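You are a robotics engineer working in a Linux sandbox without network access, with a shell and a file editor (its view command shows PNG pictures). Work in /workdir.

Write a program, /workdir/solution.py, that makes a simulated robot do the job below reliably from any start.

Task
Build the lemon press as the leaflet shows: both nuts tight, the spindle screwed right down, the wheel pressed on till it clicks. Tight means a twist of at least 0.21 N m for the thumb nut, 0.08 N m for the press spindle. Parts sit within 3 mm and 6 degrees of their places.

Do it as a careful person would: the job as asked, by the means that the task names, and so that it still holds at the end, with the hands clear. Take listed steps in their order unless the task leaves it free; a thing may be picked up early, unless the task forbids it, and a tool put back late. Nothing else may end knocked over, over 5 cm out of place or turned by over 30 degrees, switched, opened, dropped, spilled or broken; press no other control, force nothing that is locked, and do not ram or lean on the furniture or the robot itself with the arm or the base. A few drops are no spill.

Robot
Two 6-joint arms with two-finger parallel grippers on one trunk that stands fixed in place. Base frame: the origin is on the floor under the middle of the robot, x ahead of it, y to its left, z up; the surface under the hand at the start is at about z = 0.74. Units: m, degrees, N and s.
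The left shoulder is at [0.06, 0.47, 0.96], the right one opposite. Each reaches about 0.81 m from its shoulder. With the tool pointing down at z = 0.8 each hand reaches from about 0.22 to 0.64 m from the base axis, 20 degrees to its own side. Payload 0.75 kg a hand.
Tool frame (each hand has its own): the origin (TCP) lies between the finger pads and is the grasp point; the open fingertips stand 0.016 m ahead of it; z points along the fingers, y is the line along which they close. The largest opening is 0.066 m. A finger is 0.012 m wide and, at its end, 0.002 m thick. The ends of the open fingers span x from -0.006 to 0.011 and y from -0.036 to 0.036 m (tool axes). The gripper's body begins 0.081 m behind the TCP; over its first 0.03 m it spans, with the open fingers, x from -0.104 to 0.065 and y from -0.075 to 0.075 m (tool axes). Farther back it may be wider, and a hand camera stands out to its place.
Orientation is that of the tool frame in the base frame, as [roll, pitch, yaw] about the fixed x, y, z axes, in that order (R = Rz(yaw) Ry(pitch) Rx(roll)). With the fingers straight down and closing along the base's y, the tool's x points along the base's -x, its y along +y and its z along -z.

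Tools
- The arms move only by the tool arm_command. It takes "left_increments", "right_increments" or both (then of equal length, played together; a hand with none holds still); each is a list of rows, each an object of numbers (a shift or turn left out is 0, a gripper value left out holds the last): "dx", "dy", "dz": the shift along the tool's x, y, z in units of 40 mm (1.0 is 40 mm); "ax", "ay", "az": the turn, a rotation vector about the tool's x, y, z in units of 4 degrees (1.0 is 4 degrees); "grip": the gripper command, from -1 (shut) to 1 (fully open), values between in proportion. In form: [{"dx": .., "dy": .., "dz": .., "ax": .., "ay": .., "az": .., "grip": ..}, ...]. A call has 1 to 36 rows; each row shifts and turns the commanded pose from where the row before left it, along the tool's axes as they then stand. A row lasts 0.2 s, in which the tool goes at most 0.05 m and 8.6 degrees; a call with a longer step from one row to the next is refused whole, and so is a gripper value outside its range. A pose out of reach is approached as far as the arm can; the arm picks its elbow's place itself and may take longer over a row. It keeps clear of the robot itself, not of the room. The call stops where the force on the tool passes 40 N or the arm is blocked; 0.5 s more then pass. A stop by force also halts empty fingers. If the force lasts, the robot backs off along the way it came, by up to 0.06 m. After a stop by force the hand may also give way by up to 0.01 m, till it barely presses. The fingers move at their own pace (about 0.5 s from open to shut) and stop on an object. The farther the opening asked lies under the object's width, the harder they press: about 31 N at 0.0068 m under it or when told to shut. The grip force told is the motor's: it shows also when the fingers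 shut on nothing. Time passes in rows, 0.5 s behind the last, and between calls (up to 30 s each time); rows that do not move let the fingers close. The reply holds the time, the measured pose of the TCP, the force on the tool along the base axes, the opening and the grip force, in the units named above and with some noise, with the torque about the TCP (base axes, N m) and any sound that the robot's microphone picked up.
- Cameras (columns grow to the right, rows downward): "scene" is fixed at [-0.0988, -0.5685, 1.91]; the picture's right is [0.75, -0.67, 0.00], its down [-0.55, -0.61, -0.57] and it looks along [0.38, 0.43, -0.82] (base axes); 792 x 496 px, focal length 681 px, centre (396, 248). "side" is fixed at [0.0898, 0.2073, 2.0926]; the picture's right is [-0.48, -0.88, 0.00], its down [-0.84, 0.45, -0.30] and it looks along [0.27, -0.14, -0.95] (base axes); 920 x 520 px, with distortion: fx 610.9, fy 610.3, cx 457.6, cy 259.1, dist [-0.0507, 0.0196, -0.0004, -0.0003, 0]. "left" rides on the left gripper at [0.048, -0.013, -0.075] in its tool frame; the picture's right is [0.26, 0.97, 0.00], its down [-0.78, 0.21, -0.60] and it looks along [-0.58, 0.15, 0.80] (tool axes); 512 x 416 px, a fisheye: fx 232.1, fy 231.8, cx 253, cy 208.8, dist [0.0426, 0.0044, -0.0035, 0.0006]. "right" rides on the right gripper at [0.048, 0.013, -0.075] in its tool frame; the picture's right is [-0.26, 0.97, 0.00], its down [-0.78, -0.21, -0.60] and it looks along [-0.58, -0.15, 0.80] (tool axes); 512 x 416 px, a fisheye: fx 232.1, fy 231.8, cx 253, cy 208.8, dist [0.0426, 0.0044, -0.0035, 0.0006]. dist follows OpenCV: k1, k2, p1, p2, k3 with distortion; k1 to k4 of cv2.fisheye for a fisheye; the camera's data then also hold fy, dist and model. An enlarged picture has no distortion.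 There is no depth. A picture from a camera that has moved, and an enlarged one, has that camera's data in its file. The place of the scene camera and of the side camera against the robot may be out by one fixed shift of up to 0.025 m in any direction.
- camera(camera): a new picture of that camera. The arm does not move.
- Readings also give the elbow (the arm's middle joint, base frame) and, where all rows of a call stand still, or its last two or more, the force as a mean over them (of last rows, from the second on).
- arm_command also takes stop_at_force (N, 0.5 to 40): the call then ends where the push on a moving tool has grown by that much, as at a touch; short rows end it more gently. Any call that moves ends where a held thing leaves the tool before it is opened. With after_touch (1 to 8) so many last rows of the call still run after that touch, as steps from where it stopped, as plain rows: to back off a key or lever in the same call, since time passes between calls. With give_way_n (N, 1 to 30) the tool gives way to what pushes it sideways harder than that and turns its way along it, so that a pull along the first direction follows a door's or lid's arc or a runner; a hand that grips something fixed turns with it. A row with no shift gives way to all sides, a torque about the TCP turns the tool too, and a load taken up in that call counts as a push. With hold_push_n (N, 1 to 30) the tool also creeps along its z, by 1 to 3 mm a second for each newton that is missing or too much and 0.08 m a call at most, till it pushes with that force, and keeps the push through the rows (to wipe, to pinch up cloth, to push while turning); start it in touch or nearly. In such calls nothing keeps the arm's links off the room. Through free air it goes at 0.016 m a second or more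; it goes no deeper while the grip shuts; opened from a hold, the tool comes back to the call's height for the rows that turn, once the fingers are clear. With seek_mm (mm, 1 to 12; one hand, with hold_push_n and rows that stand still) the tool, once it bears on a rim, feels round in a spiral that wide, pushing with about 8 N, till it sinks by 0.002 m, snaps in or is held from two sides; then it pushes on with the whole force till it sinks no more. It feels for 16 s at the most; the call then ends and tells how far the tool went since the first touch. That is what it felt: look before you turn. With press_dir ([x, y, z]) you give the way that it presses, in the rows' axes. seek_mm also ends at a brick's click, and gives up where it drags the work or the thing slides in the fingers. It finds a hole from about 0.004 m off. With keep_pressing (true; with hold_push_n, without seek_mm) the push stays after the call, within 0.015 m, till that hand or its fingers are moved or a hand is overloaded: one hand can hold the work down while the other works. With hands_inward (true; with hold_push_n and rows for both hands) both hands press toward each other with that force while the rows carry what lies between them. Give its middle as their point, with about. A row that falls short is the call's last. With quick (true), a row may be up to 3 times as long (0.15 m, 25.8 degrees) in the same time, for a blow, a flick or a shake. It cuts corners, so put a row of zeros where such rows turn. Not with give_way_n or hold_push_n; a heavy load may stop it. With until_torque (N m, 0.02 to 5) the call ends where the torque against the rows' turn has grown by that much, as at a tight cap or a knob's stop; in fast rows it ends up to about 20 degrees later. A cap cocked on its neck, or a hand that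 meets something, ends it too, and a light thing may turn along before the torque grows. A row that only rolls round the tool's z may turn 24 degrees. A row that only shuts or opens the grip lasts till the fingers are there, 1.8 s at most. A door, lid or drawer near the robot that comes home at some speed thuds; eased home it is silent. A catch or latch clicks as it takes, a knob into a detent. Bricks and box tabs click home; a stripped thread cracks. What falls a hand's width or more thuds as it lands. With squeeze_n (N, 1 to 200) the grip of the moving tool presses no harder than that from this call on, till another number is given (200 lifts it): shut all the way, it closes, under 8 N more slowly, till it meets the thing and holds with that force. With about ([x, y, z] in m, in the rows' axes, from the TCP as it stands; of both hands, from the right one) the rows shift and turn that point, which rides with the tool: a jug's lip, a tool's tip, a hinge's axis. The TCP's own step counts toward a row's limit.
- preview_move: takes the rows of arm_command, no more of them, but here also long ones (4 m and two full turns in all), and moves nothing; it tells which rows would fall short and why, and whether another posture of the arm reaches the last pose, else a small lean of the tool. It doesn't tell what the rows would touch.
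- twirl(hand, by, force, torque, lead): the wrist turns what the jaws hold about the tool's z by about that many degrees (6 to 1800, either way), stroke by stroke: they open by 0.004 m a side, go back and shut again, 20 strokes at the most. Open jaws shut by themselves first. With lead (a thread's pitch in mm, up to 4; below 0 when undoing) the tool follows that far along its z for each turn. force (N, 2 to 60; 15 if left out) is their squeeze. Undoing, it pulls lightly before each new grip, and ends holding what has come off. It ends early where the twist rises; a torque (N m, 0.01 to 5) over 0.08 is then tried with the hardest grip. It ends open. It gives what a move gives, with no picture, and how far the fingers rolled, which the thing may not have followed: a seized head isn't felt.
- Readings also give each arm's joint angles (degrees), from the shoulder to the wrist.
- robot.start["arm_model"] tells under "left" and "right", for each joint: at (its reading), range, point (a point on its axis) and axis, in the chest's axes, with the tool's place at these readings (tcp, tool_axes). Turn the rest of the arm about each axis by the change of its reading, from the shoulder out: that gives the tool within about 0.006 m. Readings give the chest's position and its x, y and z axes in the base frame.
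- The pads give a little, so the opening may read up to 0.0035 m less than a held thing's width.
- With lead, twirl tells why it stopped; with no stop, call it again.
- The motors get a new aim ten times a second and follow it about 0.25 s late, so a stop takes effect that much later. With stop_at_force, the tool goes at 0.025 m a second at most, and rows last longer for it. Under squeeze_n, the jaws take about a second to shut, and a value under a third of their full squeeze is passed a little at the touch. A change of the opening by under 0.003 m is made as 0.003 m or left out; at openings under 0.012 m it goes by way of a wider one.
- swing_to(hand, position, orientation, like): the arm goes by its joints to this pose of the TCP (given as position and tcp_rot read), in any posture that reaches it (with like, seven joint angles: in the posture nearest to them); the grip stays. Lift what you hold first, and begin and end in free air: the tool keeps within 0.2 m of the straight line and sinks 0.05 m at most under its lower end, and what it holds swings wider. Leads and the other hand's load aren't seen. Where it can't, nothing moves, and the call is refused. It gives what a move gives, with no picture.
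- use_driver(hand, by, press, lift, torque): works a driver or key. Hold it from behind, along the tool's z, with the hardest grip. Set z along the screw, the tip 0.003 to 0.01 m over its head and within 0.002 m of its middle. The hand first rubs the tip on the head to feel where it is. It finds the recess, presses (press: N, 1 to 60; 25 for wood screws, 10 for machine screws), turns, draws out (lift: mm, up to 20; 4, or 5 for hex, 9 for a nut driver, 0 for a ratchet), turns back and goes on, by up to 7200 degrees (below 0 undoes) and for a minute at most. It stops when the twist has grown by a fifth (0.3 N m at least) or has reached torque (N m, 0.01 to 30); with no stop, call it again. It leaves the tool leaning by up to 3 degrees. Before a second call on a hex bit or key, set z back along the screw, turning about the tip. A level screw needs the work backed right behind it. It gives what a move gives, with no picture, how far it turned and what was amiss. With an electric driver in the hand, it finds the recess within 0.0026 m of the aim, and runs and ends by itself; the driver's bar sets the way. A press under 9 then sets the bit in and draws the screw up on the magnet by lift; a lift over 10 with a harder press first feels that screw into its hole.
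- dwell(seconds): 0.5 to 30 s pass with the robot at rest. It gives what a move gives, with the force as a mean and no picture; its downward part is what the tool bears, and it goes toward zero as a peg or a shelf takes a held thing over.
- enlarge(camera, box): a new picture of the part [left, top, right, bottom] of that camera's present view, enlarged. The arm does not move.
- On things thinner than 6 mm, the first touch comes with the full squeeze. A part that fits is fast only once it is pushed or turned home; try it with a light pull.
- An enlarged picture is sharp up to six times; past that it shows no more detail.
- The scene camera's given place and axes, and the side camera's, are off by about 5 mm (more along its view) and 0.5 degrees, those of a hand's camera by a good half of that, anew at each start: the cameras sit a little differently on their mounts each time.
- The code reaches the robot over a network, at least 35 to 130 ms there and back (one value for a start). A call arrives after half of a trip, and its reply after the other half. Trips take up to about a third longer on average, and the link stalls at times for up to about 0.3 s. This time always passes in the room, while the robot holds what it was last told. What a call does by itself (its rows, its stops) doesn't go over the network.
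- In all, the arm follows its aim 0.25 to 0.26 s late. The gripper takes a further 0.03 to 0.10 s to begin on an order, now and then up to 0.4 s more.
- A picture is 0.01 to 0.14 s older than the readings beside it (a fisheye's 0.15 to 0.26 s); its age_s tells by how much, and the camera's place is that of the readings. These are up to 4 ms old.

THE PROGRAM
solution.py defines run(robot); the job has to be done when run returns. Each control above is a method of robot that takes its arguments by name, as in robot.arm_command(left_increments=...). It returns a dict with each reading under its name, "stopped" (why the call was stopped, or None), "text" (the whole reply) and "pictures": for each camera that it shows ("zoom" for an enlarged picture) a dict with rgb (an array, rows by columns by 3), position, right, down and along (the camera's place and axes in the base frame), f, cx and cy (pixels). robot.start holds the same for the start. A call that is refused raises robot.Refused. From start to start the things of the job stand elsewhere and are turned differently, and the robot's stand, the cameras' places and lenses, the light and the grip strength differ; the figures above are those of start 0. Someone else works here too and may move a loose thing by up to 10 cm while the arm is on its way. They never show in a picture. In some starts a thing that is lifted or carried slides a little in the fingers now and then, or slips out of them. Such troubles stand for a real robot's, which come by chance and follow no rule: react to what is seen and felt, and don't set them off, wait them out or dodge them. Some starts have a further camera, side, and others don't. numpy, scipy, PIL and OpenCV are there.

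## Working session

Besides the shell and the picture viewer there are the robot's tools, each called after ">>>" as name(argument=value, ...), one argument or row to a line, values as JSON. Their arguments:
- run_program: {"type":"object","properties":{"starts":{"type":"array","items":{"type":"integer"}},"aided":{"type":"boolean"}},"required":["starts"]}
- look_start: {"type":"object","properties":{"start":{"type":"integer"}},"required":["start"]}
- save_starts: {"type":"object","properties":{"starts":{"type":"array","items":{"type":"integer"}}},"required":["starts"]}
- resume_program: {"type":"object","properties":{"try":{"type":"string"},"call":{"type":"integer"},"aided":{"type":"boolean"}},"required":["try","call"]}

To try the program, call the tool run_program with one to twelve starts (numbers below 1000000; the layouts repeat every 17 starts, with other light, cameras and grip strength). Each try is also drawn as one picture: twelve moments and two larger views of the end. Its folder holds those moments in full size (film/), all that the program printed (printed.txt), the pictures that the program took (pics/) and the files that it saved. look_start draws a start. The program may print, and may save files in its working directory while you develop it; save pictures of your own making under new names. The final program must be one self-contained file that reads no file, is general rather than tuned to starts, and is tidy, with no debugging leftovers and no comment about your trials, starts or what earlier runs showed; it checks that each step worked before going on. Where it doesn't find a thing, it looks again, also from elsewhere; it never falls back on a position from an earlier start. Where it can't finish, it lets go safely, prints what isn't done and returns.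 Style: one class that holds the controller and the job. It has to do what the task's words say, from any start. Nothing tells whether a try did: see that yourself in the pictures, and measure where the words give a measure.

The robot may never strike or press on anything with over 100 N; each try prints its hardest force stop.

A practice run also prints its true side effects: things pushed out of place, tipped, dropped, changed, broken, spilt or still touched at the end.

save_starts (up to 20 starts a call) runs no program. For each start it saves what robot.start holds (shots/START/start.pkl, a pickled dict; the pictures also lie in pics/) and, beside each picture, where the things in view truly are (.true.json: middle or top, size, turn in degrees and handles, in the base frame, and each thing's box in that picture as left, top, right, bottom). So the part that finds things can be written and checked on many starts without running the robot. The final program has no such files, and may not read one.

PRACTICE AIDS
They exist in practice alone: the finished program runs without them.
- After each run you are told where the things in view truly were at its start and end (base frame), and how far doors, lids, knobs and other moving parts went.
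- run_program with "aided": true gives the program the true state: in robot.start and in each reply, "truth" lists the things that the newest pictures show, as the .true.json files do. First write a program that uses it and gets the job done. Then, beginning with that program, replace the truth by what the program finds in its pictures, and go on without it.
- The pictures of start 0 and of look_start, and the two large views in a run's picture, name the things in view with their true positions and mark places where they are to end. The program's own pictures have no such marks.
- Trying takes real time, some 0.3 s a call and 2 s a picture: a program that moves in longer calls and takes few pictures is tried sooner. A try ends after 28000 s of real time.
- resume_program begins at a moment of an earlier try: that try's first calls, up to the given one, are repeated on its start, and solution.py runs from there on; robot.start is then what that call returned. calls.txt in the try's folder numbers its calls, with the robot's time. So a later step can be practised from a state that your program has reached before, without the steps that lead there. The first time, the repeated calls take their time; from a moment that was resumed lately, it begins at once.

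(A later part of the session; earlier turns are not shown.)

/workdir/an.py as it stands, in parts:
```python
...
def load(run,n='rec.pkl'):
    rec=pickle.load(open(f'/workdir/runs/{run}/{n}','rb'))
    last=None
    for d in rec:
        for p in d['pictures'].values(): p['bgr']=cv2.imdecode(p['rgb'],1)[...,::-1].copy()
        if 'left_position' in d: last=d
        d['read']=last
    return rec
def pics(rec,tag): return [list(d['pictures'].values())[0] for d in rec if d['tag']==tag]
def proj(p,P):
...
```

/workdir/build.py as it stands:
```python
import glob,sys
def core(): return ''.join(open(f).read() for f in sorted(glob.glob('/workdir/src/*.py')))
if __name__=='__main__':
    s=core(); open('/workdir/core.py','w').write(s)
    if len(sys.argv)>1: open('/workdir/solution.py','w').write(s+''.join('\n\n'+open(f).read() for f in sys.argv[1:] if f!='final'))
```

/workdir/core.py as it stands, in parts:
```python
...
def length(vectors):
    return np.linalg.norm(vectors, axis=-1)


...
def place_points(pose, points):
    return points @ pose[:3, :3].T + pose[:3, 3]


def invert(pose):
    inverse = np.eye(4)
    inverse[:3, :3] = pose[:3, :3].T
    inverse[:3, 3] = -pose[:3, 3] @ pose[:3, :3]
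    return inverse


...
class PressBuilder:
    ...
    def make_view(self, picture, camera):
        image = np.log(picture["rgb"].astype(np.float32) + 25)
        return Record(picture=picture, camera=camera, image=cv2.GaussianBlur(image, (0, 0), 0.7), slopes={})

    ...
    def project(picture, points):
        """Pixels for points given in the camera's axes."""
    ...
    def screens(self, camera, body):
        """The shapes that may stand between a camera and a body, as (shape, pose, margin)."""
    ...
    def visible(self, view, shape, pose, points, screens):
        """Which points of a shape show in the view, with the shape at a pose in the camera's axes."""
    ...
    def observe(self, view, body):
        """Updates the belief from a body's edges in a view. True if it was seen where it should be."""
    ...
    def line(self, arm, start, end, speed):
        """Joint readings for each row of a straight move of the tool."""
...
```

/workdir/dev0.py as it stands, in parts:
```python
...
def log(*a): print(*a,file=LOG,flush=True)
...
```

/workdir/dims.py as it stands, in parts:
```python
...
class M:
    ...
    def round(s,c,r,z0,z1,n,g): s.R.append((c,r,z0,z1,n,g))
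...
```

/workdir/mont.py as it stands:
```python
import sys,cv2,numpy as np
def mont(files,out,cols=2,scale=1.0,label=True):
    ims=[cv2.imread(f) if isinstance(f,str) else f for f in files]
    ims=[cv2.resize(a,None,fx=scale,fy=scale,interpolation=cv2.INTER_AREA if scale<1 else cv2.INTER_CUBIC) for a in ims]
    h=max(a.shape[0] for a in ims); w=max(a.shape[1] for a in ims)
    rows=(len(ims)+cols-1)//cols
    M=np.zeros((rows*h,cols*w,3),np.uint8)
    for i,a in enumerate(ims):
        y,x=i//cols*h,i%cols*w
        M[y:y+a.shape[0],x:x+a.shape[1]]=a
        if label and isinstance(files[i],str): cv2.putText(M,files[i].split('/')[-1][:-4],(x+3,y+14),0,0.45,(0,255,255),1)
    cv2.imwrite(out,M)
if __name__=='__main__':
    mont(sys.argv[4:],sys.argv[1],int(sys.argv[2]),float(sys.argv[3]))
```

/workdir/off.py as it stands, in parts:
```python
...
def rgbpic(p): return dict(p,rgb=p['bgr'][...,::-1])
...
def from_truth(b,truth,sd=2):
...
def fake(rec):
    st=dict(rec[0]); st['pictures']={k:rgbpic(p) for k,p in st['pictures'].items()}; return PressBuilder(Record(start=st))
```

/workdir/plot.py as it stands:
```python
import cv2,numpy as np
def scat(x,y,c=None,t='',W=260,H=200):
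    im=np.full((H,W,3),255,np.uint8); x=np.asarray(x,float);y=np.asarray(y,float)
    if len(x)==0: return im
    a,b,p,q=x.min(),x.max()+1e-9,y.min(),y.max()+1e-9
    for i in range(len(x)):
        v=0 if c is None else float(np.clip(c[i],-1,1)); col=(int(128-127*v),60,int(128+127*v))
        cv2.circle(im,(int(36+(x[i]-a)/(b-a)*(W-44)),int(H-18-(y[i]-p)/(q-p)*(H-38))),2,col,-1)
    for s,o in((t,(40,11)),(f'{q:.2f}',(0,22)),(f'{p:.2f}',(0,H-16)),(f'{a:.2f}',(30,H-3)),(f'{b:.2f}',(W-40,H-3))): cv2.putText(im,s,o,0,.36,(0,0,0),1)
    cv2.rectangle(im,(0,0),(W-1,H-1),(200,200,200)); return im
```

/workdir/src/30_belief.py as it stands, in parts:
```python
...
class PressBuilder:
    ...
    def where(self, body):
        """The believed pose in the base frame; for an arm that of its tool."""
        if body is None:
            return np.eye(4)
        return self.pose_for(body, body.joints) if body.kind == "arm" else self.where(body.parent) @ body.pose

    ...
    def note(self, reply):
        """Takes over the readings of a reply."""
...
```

View /workdir/v/a.png

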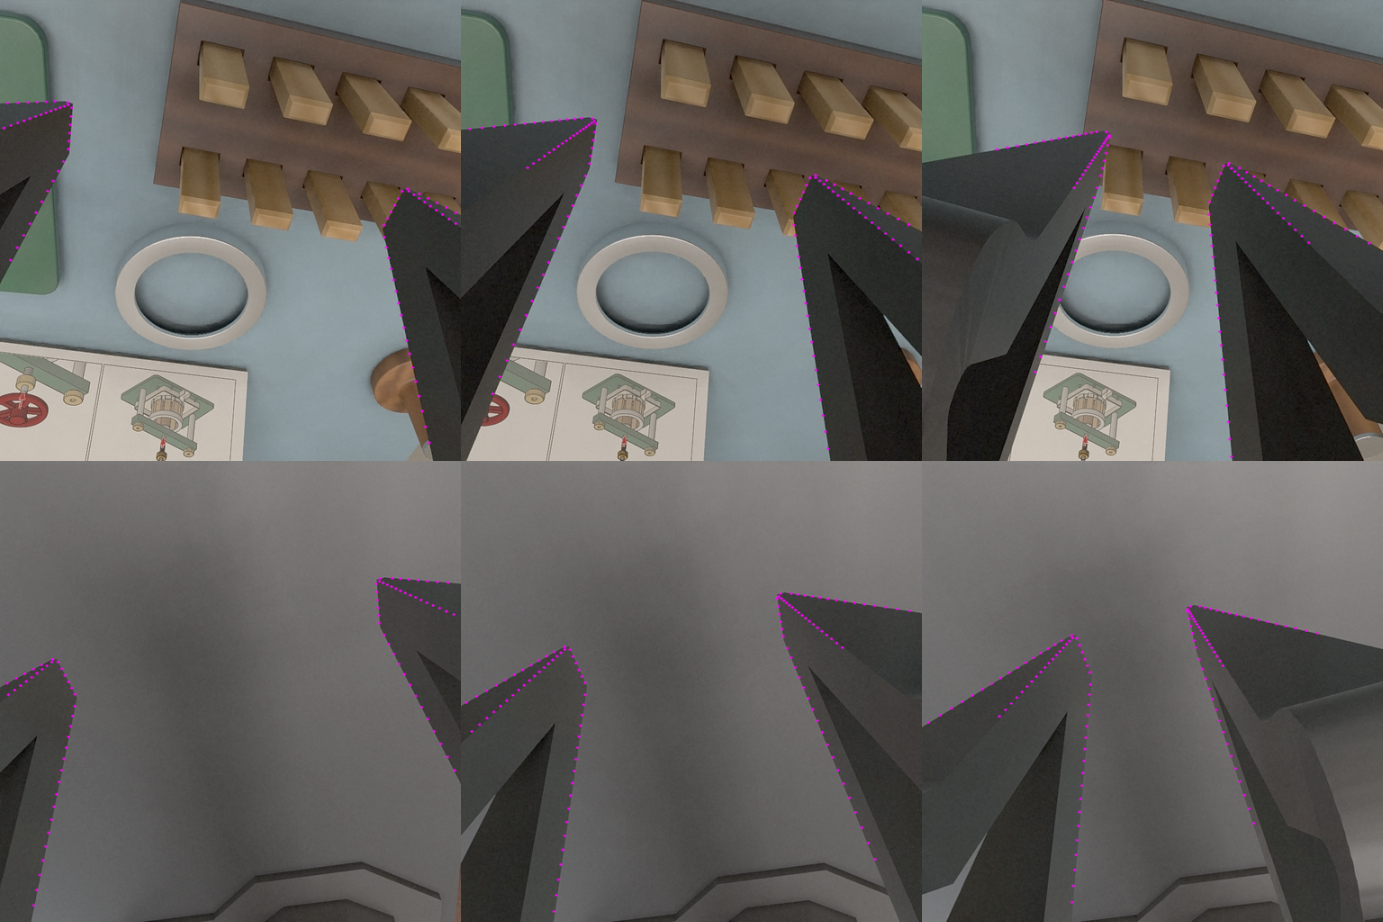

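```bash
cd /workdir && sed -i "s/for d in rec if d\['tag'\]==tag\]/for d in rec if d['tag']==tag and d['pictures']]/" an.py && python3 - <<'E'
from an import *
ims=[]
for s in(0,4,8):
    P=pics(load(f'010_start{s}'),'survey'); ims+=[P[i]['bgr'] for i in(1,2,6,7)]
mont(ims,'v/a.png',4,.8)
E
```

```text
(no output)
```

View /workdir/v/a.png

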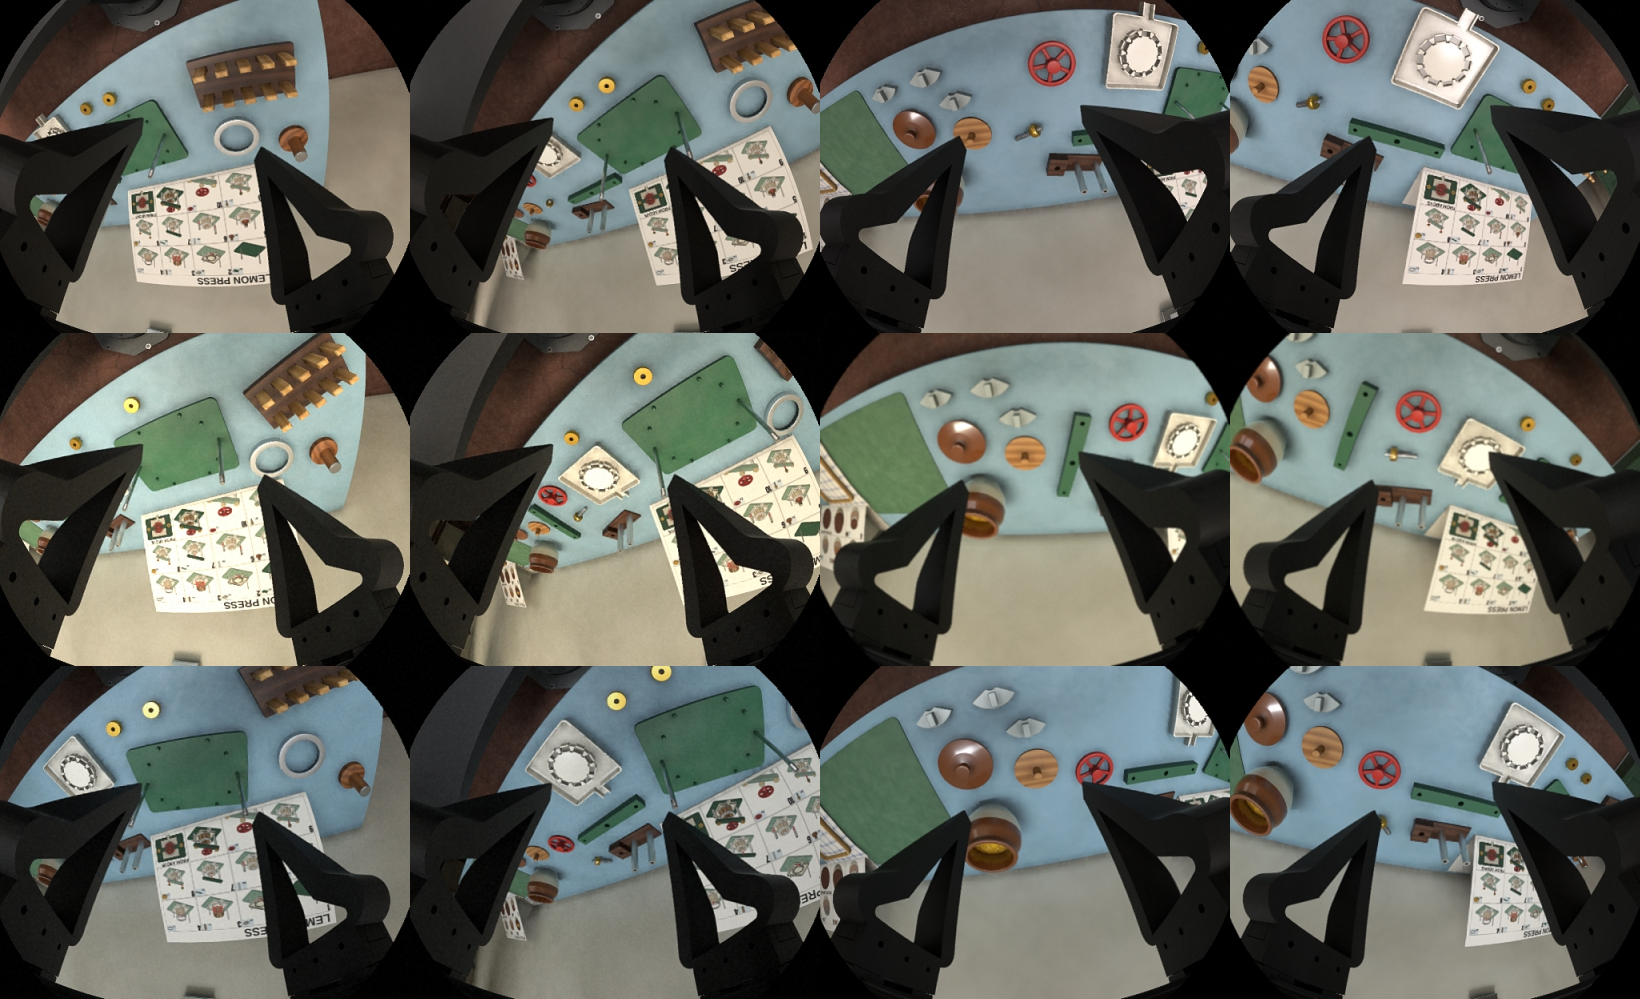

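```bash
cd /workdir && cat > t16.py <<'E'
from off import *
S={}
for st in range(9):
    rec=an.load(f'010_start{st}'); b=fake(rec); W=from_truth(b,rec[0]['truth']); order=W['base']+W.get('rack',[])+W['pan']+W.get('stand',[])+W.get('hoop',[])+W.get('ram',[]); line={'left':[],'right':[]}
    for d in rec[1:]:
        if 'left_position' in d: b.note(d)
        if d['tag']!='survey' or not d['pictures']: continue
        h=d['args']['camera']; arm=b.arms[h]; v=b.make_view(rgbpic(d['pictures'][h]),arm.camera)
        ok=[o for o in order if length(b.where(o)[:3,3]-b.where(arm.camera)[:3,3])<520 and b.observe(v,o)]
        I=np.log(v.picture['rgb'].astype(float)+8); F=np.dstack([I[...,0]-I[...,1],I[...,2]-I[...,1],I[...,1]]); m=(F[...,1]-F[...,0]>.12)&(F[...,2]>4)&(F[...,1]>-.12)
        t=np.median(F[m],0); line[h].append(t)
        for o in ok+([*W['stave']] if W['rack'][0] in ok else [])+([*W['tube']] if W['stand'][0] in ok else []):
            T=invert(b.where(v.camera))@b.where(o); vis=b.visible(v,o.shape,T,o.shape.skin,b.screens(v.camera,o)); u=(b.project(v.picture,place_points(T,o.shape.skin[vis]))+.5).astype(int)
            up=o.shape.normals[vis,2]>.5; f=F[u[:,1],u[:,0]]-t
            for k,mm in(('top',up),('side',~up)):
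                if mm.sum()>8: S.setdefault(o.kind+k,[]).append(f[mm][np.linspace(0,mm.sum()-1,20).astype(int)])
        if h=='right' and len(line[h])==2 or h=='left' and len(line[h])==3:
            f=F-t; red=cv2.erode(((f[...,0]>1.0)&(f[...,1]>-.45)&(F[...,2]+F[...,0]>4.6)).astype(np.uint8),None)>0; yel=cv2.erode(((f[...,1]<-.6)&(f[...,0]<.65)&(f[...,0]>.2)&(f[...,2]>-.6)).astype(np.uint8),None)>0
            for k,mm in(('red',red),('yel',yel)):
                if mm.sum()>20: S.setdefault(k,[]).append(f[mm][np.linspace(0,mm.sum()-1,20).astype(int)])
    print(st,*[f'{np.mean(a,0).round(2)}+-{np.std(a,0).round(2)}' for a in line.values()],[a.errors[3].round(1) for a in b.arms.values()])
for k,a in S.items(): a=np.vstack(a); print(k.ljust(10),*np.percentile(a,[10,50,90],axis=0).T.round(2))
E
python3 t16.py
```

```text
0 [-0.13  0.02  5.09]+-[0.   0.   0.04] [-0.14  0.06  5.05]+-[0.   0.   0.03] [np.float64(1.1), np.float64(-0.4)]
1 [-0.14  0.04  5.01]+-[0.   0.   0.03] [-0.12  0.04  5.14]+-[0.   0.   0.05] [np.float64(3.4), np.float64(1.5)]
2 [-0.16  0.09  5.01]+-[0.01 0.   0.03] [-0.18  0.09  4.98]+-[0.   0.   0.04] [np.float64(3.4), np.float64(-0.2)]
3 [-0.16  0.01  5.01]+-[0.   0.   0.05] [-0.18  0.03  5.01]+-[0.   0.   0.05] [np.float64(0.9), np.float64(-1.3)]
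4 [-0.15 -0.02  5.13]+-[0.   0.   0.21] [-0.14 -0.02  5.15]+-[0.   0.   0.08] [np.float64(-1.6), np.float64(-5.5)]
5 [-0.13  0.03  4.9 ]+-[0.   0.   0.04] [-0.19  0.07  5.06]+-[0.   0.   0.03] [np.float64(-3.3), np.float64(-2.8)]
6 [-0.13  0.    5.12]+-[0.   0.   0.07] [-0.11  0.02  5.03]+-[0.   0.   0.07] [np.float64(-1.3), np.float64(2.5)]
7 [-0.14 -0.01  4.94]+-[0.   0.   0.13] [-0.14  0.01  5.04]+-[0.   0.   0.06] [np.float64(2.2), np.float64(-4.0)]
8 [-0.21  0.09  4.96]+-[0.   0.   0.05] [-0.2   0.09  5.06]+-[0.   0.   0.04] [np.float64(-1.1), np.float64(0.8)]
racktop    [0.29 0.38 0.47] [-0.3  -0.19 -0.12] [-1.07 -0.85 -0.53]
rackside   [0.08 0.17 0.31] [-0.15 -0.07 -0.02] [-1.4  -0.82 -0.32]
ramtop     [0.19 0.53 0.6 ] [-0.5  -0.39 -0.13] [-0.74 -0.51 -0.23]
ramside    [0.14 0.5  0.61] [-0.56 -0.38 -0.07] [-1.12 -0.81 -0.33]
stavetop   [0.34 0.38 0.43] [-0.49 -0.41 -0.34] [-0.16  0.    0.17]
staveside  [0.34 0.41 0.48] [-0.54 -0.43 -0.3 ] [-1.09 -0.71 -0.2 ]
basetop    [-0.26 -0.19 -0.05] [-0.34 -0.3  -0.19] [-0.43 -0.33 -0.2 ]
baseside   [-0.29 -0.13  0.03] [-0.35 -0.17 -0.04] [-0.9  -0.54 -0.22]
hooptop    [0.15 0.18 0.2 ] [-0.11 -0.09 -0.07] [-0.17  0.07  0.22]
hoopside   [-0.02  0.08  0.15] [-0.07 -0.03  0.01] [-0.45 -0.24  0.02]
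pantop     [0.15 0.2  0.21] [-0.15 -0.13 -0.09] [0.01 0.29 0.45]
panside    [0.05 0.2  0.23] [-0.19 -0.14 -0.04] [-0.46 -0.05  0.3 ]
yel        [0.3  0.39 0.44] [-0.91 -0.85 -0.71] [-0.44 -0.1   0.39]
standtop   [0.22 0.44 0.48] [-0.28 -0.23 -0.09] [-1.1  -0.86 -0.67]
standside  [0.04 0.19 0.47] [-0.26 -0.07 -0.01] [-1.67 -1.07 -0.28]
tubetop    [0.11 0.16 0.2 ] [-0.14 -0.1  -0.06] [-0.75 -0.14  0.01]
tubeside   [0.01 0.08 0.34] [-0.16 -0.05 -0.01] [-0.92 -0.34 -0.09]
red        [1.05 1.15 1.27] [-0.21 -0.17 -0.14] [-1.03 -0.89 -0.81]
```

```bash
cd /workdir && ls && wc -l src/*.py && cat src/10_geometry.py
```

```text
an.py
build.py
core.py
dev0.py
dims.py
exp1.py
exp2.py
exp3.py
exp4.py
exp5.py
explib.py
kin.py
mont.py
off.py
pics
plot.py
runs
shots
solution.py
src
start0
t1.py
t10.py
t11.py
t12.py
t13.py
t14.py
t15.py
t16.py
t2.py
t3.py
t4.py
t5.py
t6.py
t7.py
t8.py
t9.py
v
  137 src/10_geometry.py
  281 src/20_shapes.py
  129 src/30_belief.py
  187 src/40_vision.py
  114 src/50_motion.py
  848 total
"""Builds the lemon press with two arms.

Lengths are in millimetres and angles in degrees. A pose is a 4 x 4 matrix; a twist is a shift followed by a
rotation vector. The poses of all things and the arms' calibration form one Kalman filter, which is fed by
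fitting the edges of each thing's shape to the cameras' pictures.
"""
import itertools
from types import SimpleNamespace as Record

import cv2
import numpy as np
from scipy.spatial import ConvexHull
from scipy.spatial.transform import Rotation

TABLE = 740.0
RADIAN = np.pi / 180
UP = np.array([0.0, 0.0, 1.0])


# ---------------------------------------------------------------------------------------------------- geometry

def shift(x=0.0, y=0.0, z=0.0):
    pose = np.eye(4)
    pose[:3, 3] = x, y, z
    return pose


def turn(axis, angle):
    i, j = {"x": (1, 2), "y": (2, 0), "z": (0, 1)}[axis]
    pose = np.eye(4)
    pose[i, i] = pose[j, j] = np.cos(angle * RADIAN)
    pose[j, i] = np.sin(angle * RADIAN)
    pose[i, j] = -pose[j, i]
    return pose


def on_table(x, y, yaw=0.0):
    return shift(x, y, TABLE) @ turn("z", yaw)


def yaw_of(pose):
    return np.arctan2(pose[1, 0], pose[0, 0]) / RADIAN


def angle_between(a, b):
    return np.arctan2(length(np.cross(a, b)), np.dot(a, b)) / RADIAN


def length(vectors):
    return np.linalg.norm(vectors, axis=-1)


def unit(vectors):
    return vectors / (length(vectors)[..., None] + 1e-12)


def place_points(pose, points):
    return points @ pose[:3, :3].T + pose[:3, 3]


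def invert(pose):
    inverse = np.eye(4)
    inverse[:3, :3] = pose[:3, :3].T
    inverse[:3, 3] = -pose[:3, 3] @ pose[:3, :3]
    return inverse


def pose_of(twist):
    pose = shift(*twist[:3])
    pose[:3, :3] = cv2.Rodrigues(np.asarray(twist[3:], float) * RADIAN)[0]
    return pose


def twist_between(start, end):
    step = invert(start) @ end
    return np.r_[step[:3, 3], Rotation.from_matrix(step[:3, :3]).as_rotvec() / RADIAN]


def adjoint(pose):
    """The matrix that carries a twist from the pose's own axes to the axes in which the pose is given."""
    matrix = np.zeros((6, 6))
    matrix[:3, :3] = matrix[3:, 3:] = pose[:3, :3]
    matrix[:3, 3:] = np.cross(pose[:3, 3], pose[:3, :3].T).T * RADIAN
    return matrix


# -------------------------------------------------------------------------------------------------- kinematics

SHOULDER = {"left": np.array([60.0, 470.0, 960.0]), "right": np.array([60.0, -470.0, 960.0])}
JOINT_SIGNS = {"left": np.array([-1, 1, 1, -1, 1, -1]), "right": np.ones(6)}
JOINT_AXES = "zyyxyx"
ELBOW_OFFSET, UPPER_ARM, FOREARM, WRIST_TO_TOOL = 59.55, 300.0, 300.0, 200.3
LINKS = [np.eye(4), np.eye(4), shift(ELBOW_OFFSET, 0, UPPER_ARM) @ turn("y", -90), shift(FOREARM), np.eye(4), np.eye(4)]
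FLANGE = shift(WRIST_TO_TOOL) @ turn("y", 90)


def link_poses(side, joints):
    """The poses of the six links, from the waist outward, and last that of the tool."""
    poses = [shift(*SHOULDER[side])]
    for link, axis, angle in zip(LINKS, JOINT_AXES, joints * JOINT_SIGNS[side]):
        poses.append(poses[-1] @ link @ turn(axis, angle))
    return poses[1:] + [poses[-1] @ FLANGE]


def tool_pose(side, joints):
    return link_poses(side, joints)[-1]


def joint_twists(side, joints):
    """The twist in the base frame for one degree of each joint, as columns."""
    poses = link_poses(side, joints)
    axes = np.array([pose[:3, "xyz".index(axis)] for pose, axis in zip(poses, JOINT_AXES)]) * JOINT_SIGNS[side][:, None]
    return np.vstack([np.cross([pose[:3, 3] for pose in poses[:6]], axes).T * RADIAN, axes.T])


def solve_joints(side, pose):
    """The joint angles with the elbow up for a pose of the tool, or None if it is out of reach."""
    wrist = pose[:3, 3] - WRIST_TO_TOOL * pose[:3, 2] - SHOULDER[side]
    upper, crook = np.hypot(ELBOW_OFFSET, UPPER_ARM), np.arctan2(ELBOW_OFFSET, UPPER_ARM)
    cosine = (wrist @ wrist - upper ** 2 - FOREARM ** 2) / (2 * upper * FOREARM)
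    if abs(cosine) > 1:
        return None
    bend = np.arccos(cosine)
    rise = np.arctan2(wrist[2], np.hypot(*wrist[:2])) + np.arctan2(FOREARM * np.sin(bend), upper + FOREARM * cosine)
    waist, shoulder, elbow = np.array([np.arctan2(wrist[1], wrist[0]), np.pi / 2 - crook - rise, bend + crook]) / RADIAN
    hand = (turn("z", waist) @ turn("y", shoulder + elbow - 90)).T @ pose @ turn("y", -90)
    wrist_angles = np.arctan2([hand[1, 0], np.hypot(hand[1, 0], hand[2, 0]), hand[0, 1]],
                              [-hand[2, 0], hand[0, 0], hand[0, 2]])
    return np.r_[waist, shoulder, elbow, wrist_angles / RADIAN] * JOINT_SIGNS[side]


def leaning(side, point, tilt=0.0, twist=0.0):
    """A tool pose whose fingers point down and, by the tilt, away from the shoulder."""
    outward = np.asarray(point) - SHOULDER[side]
    return shift(*point) @ turn("z", np.arctan2(outward[1], outward[0]) / RADIAN) @ turn("y", 180 - tilt) @ turn("z", twist)
```

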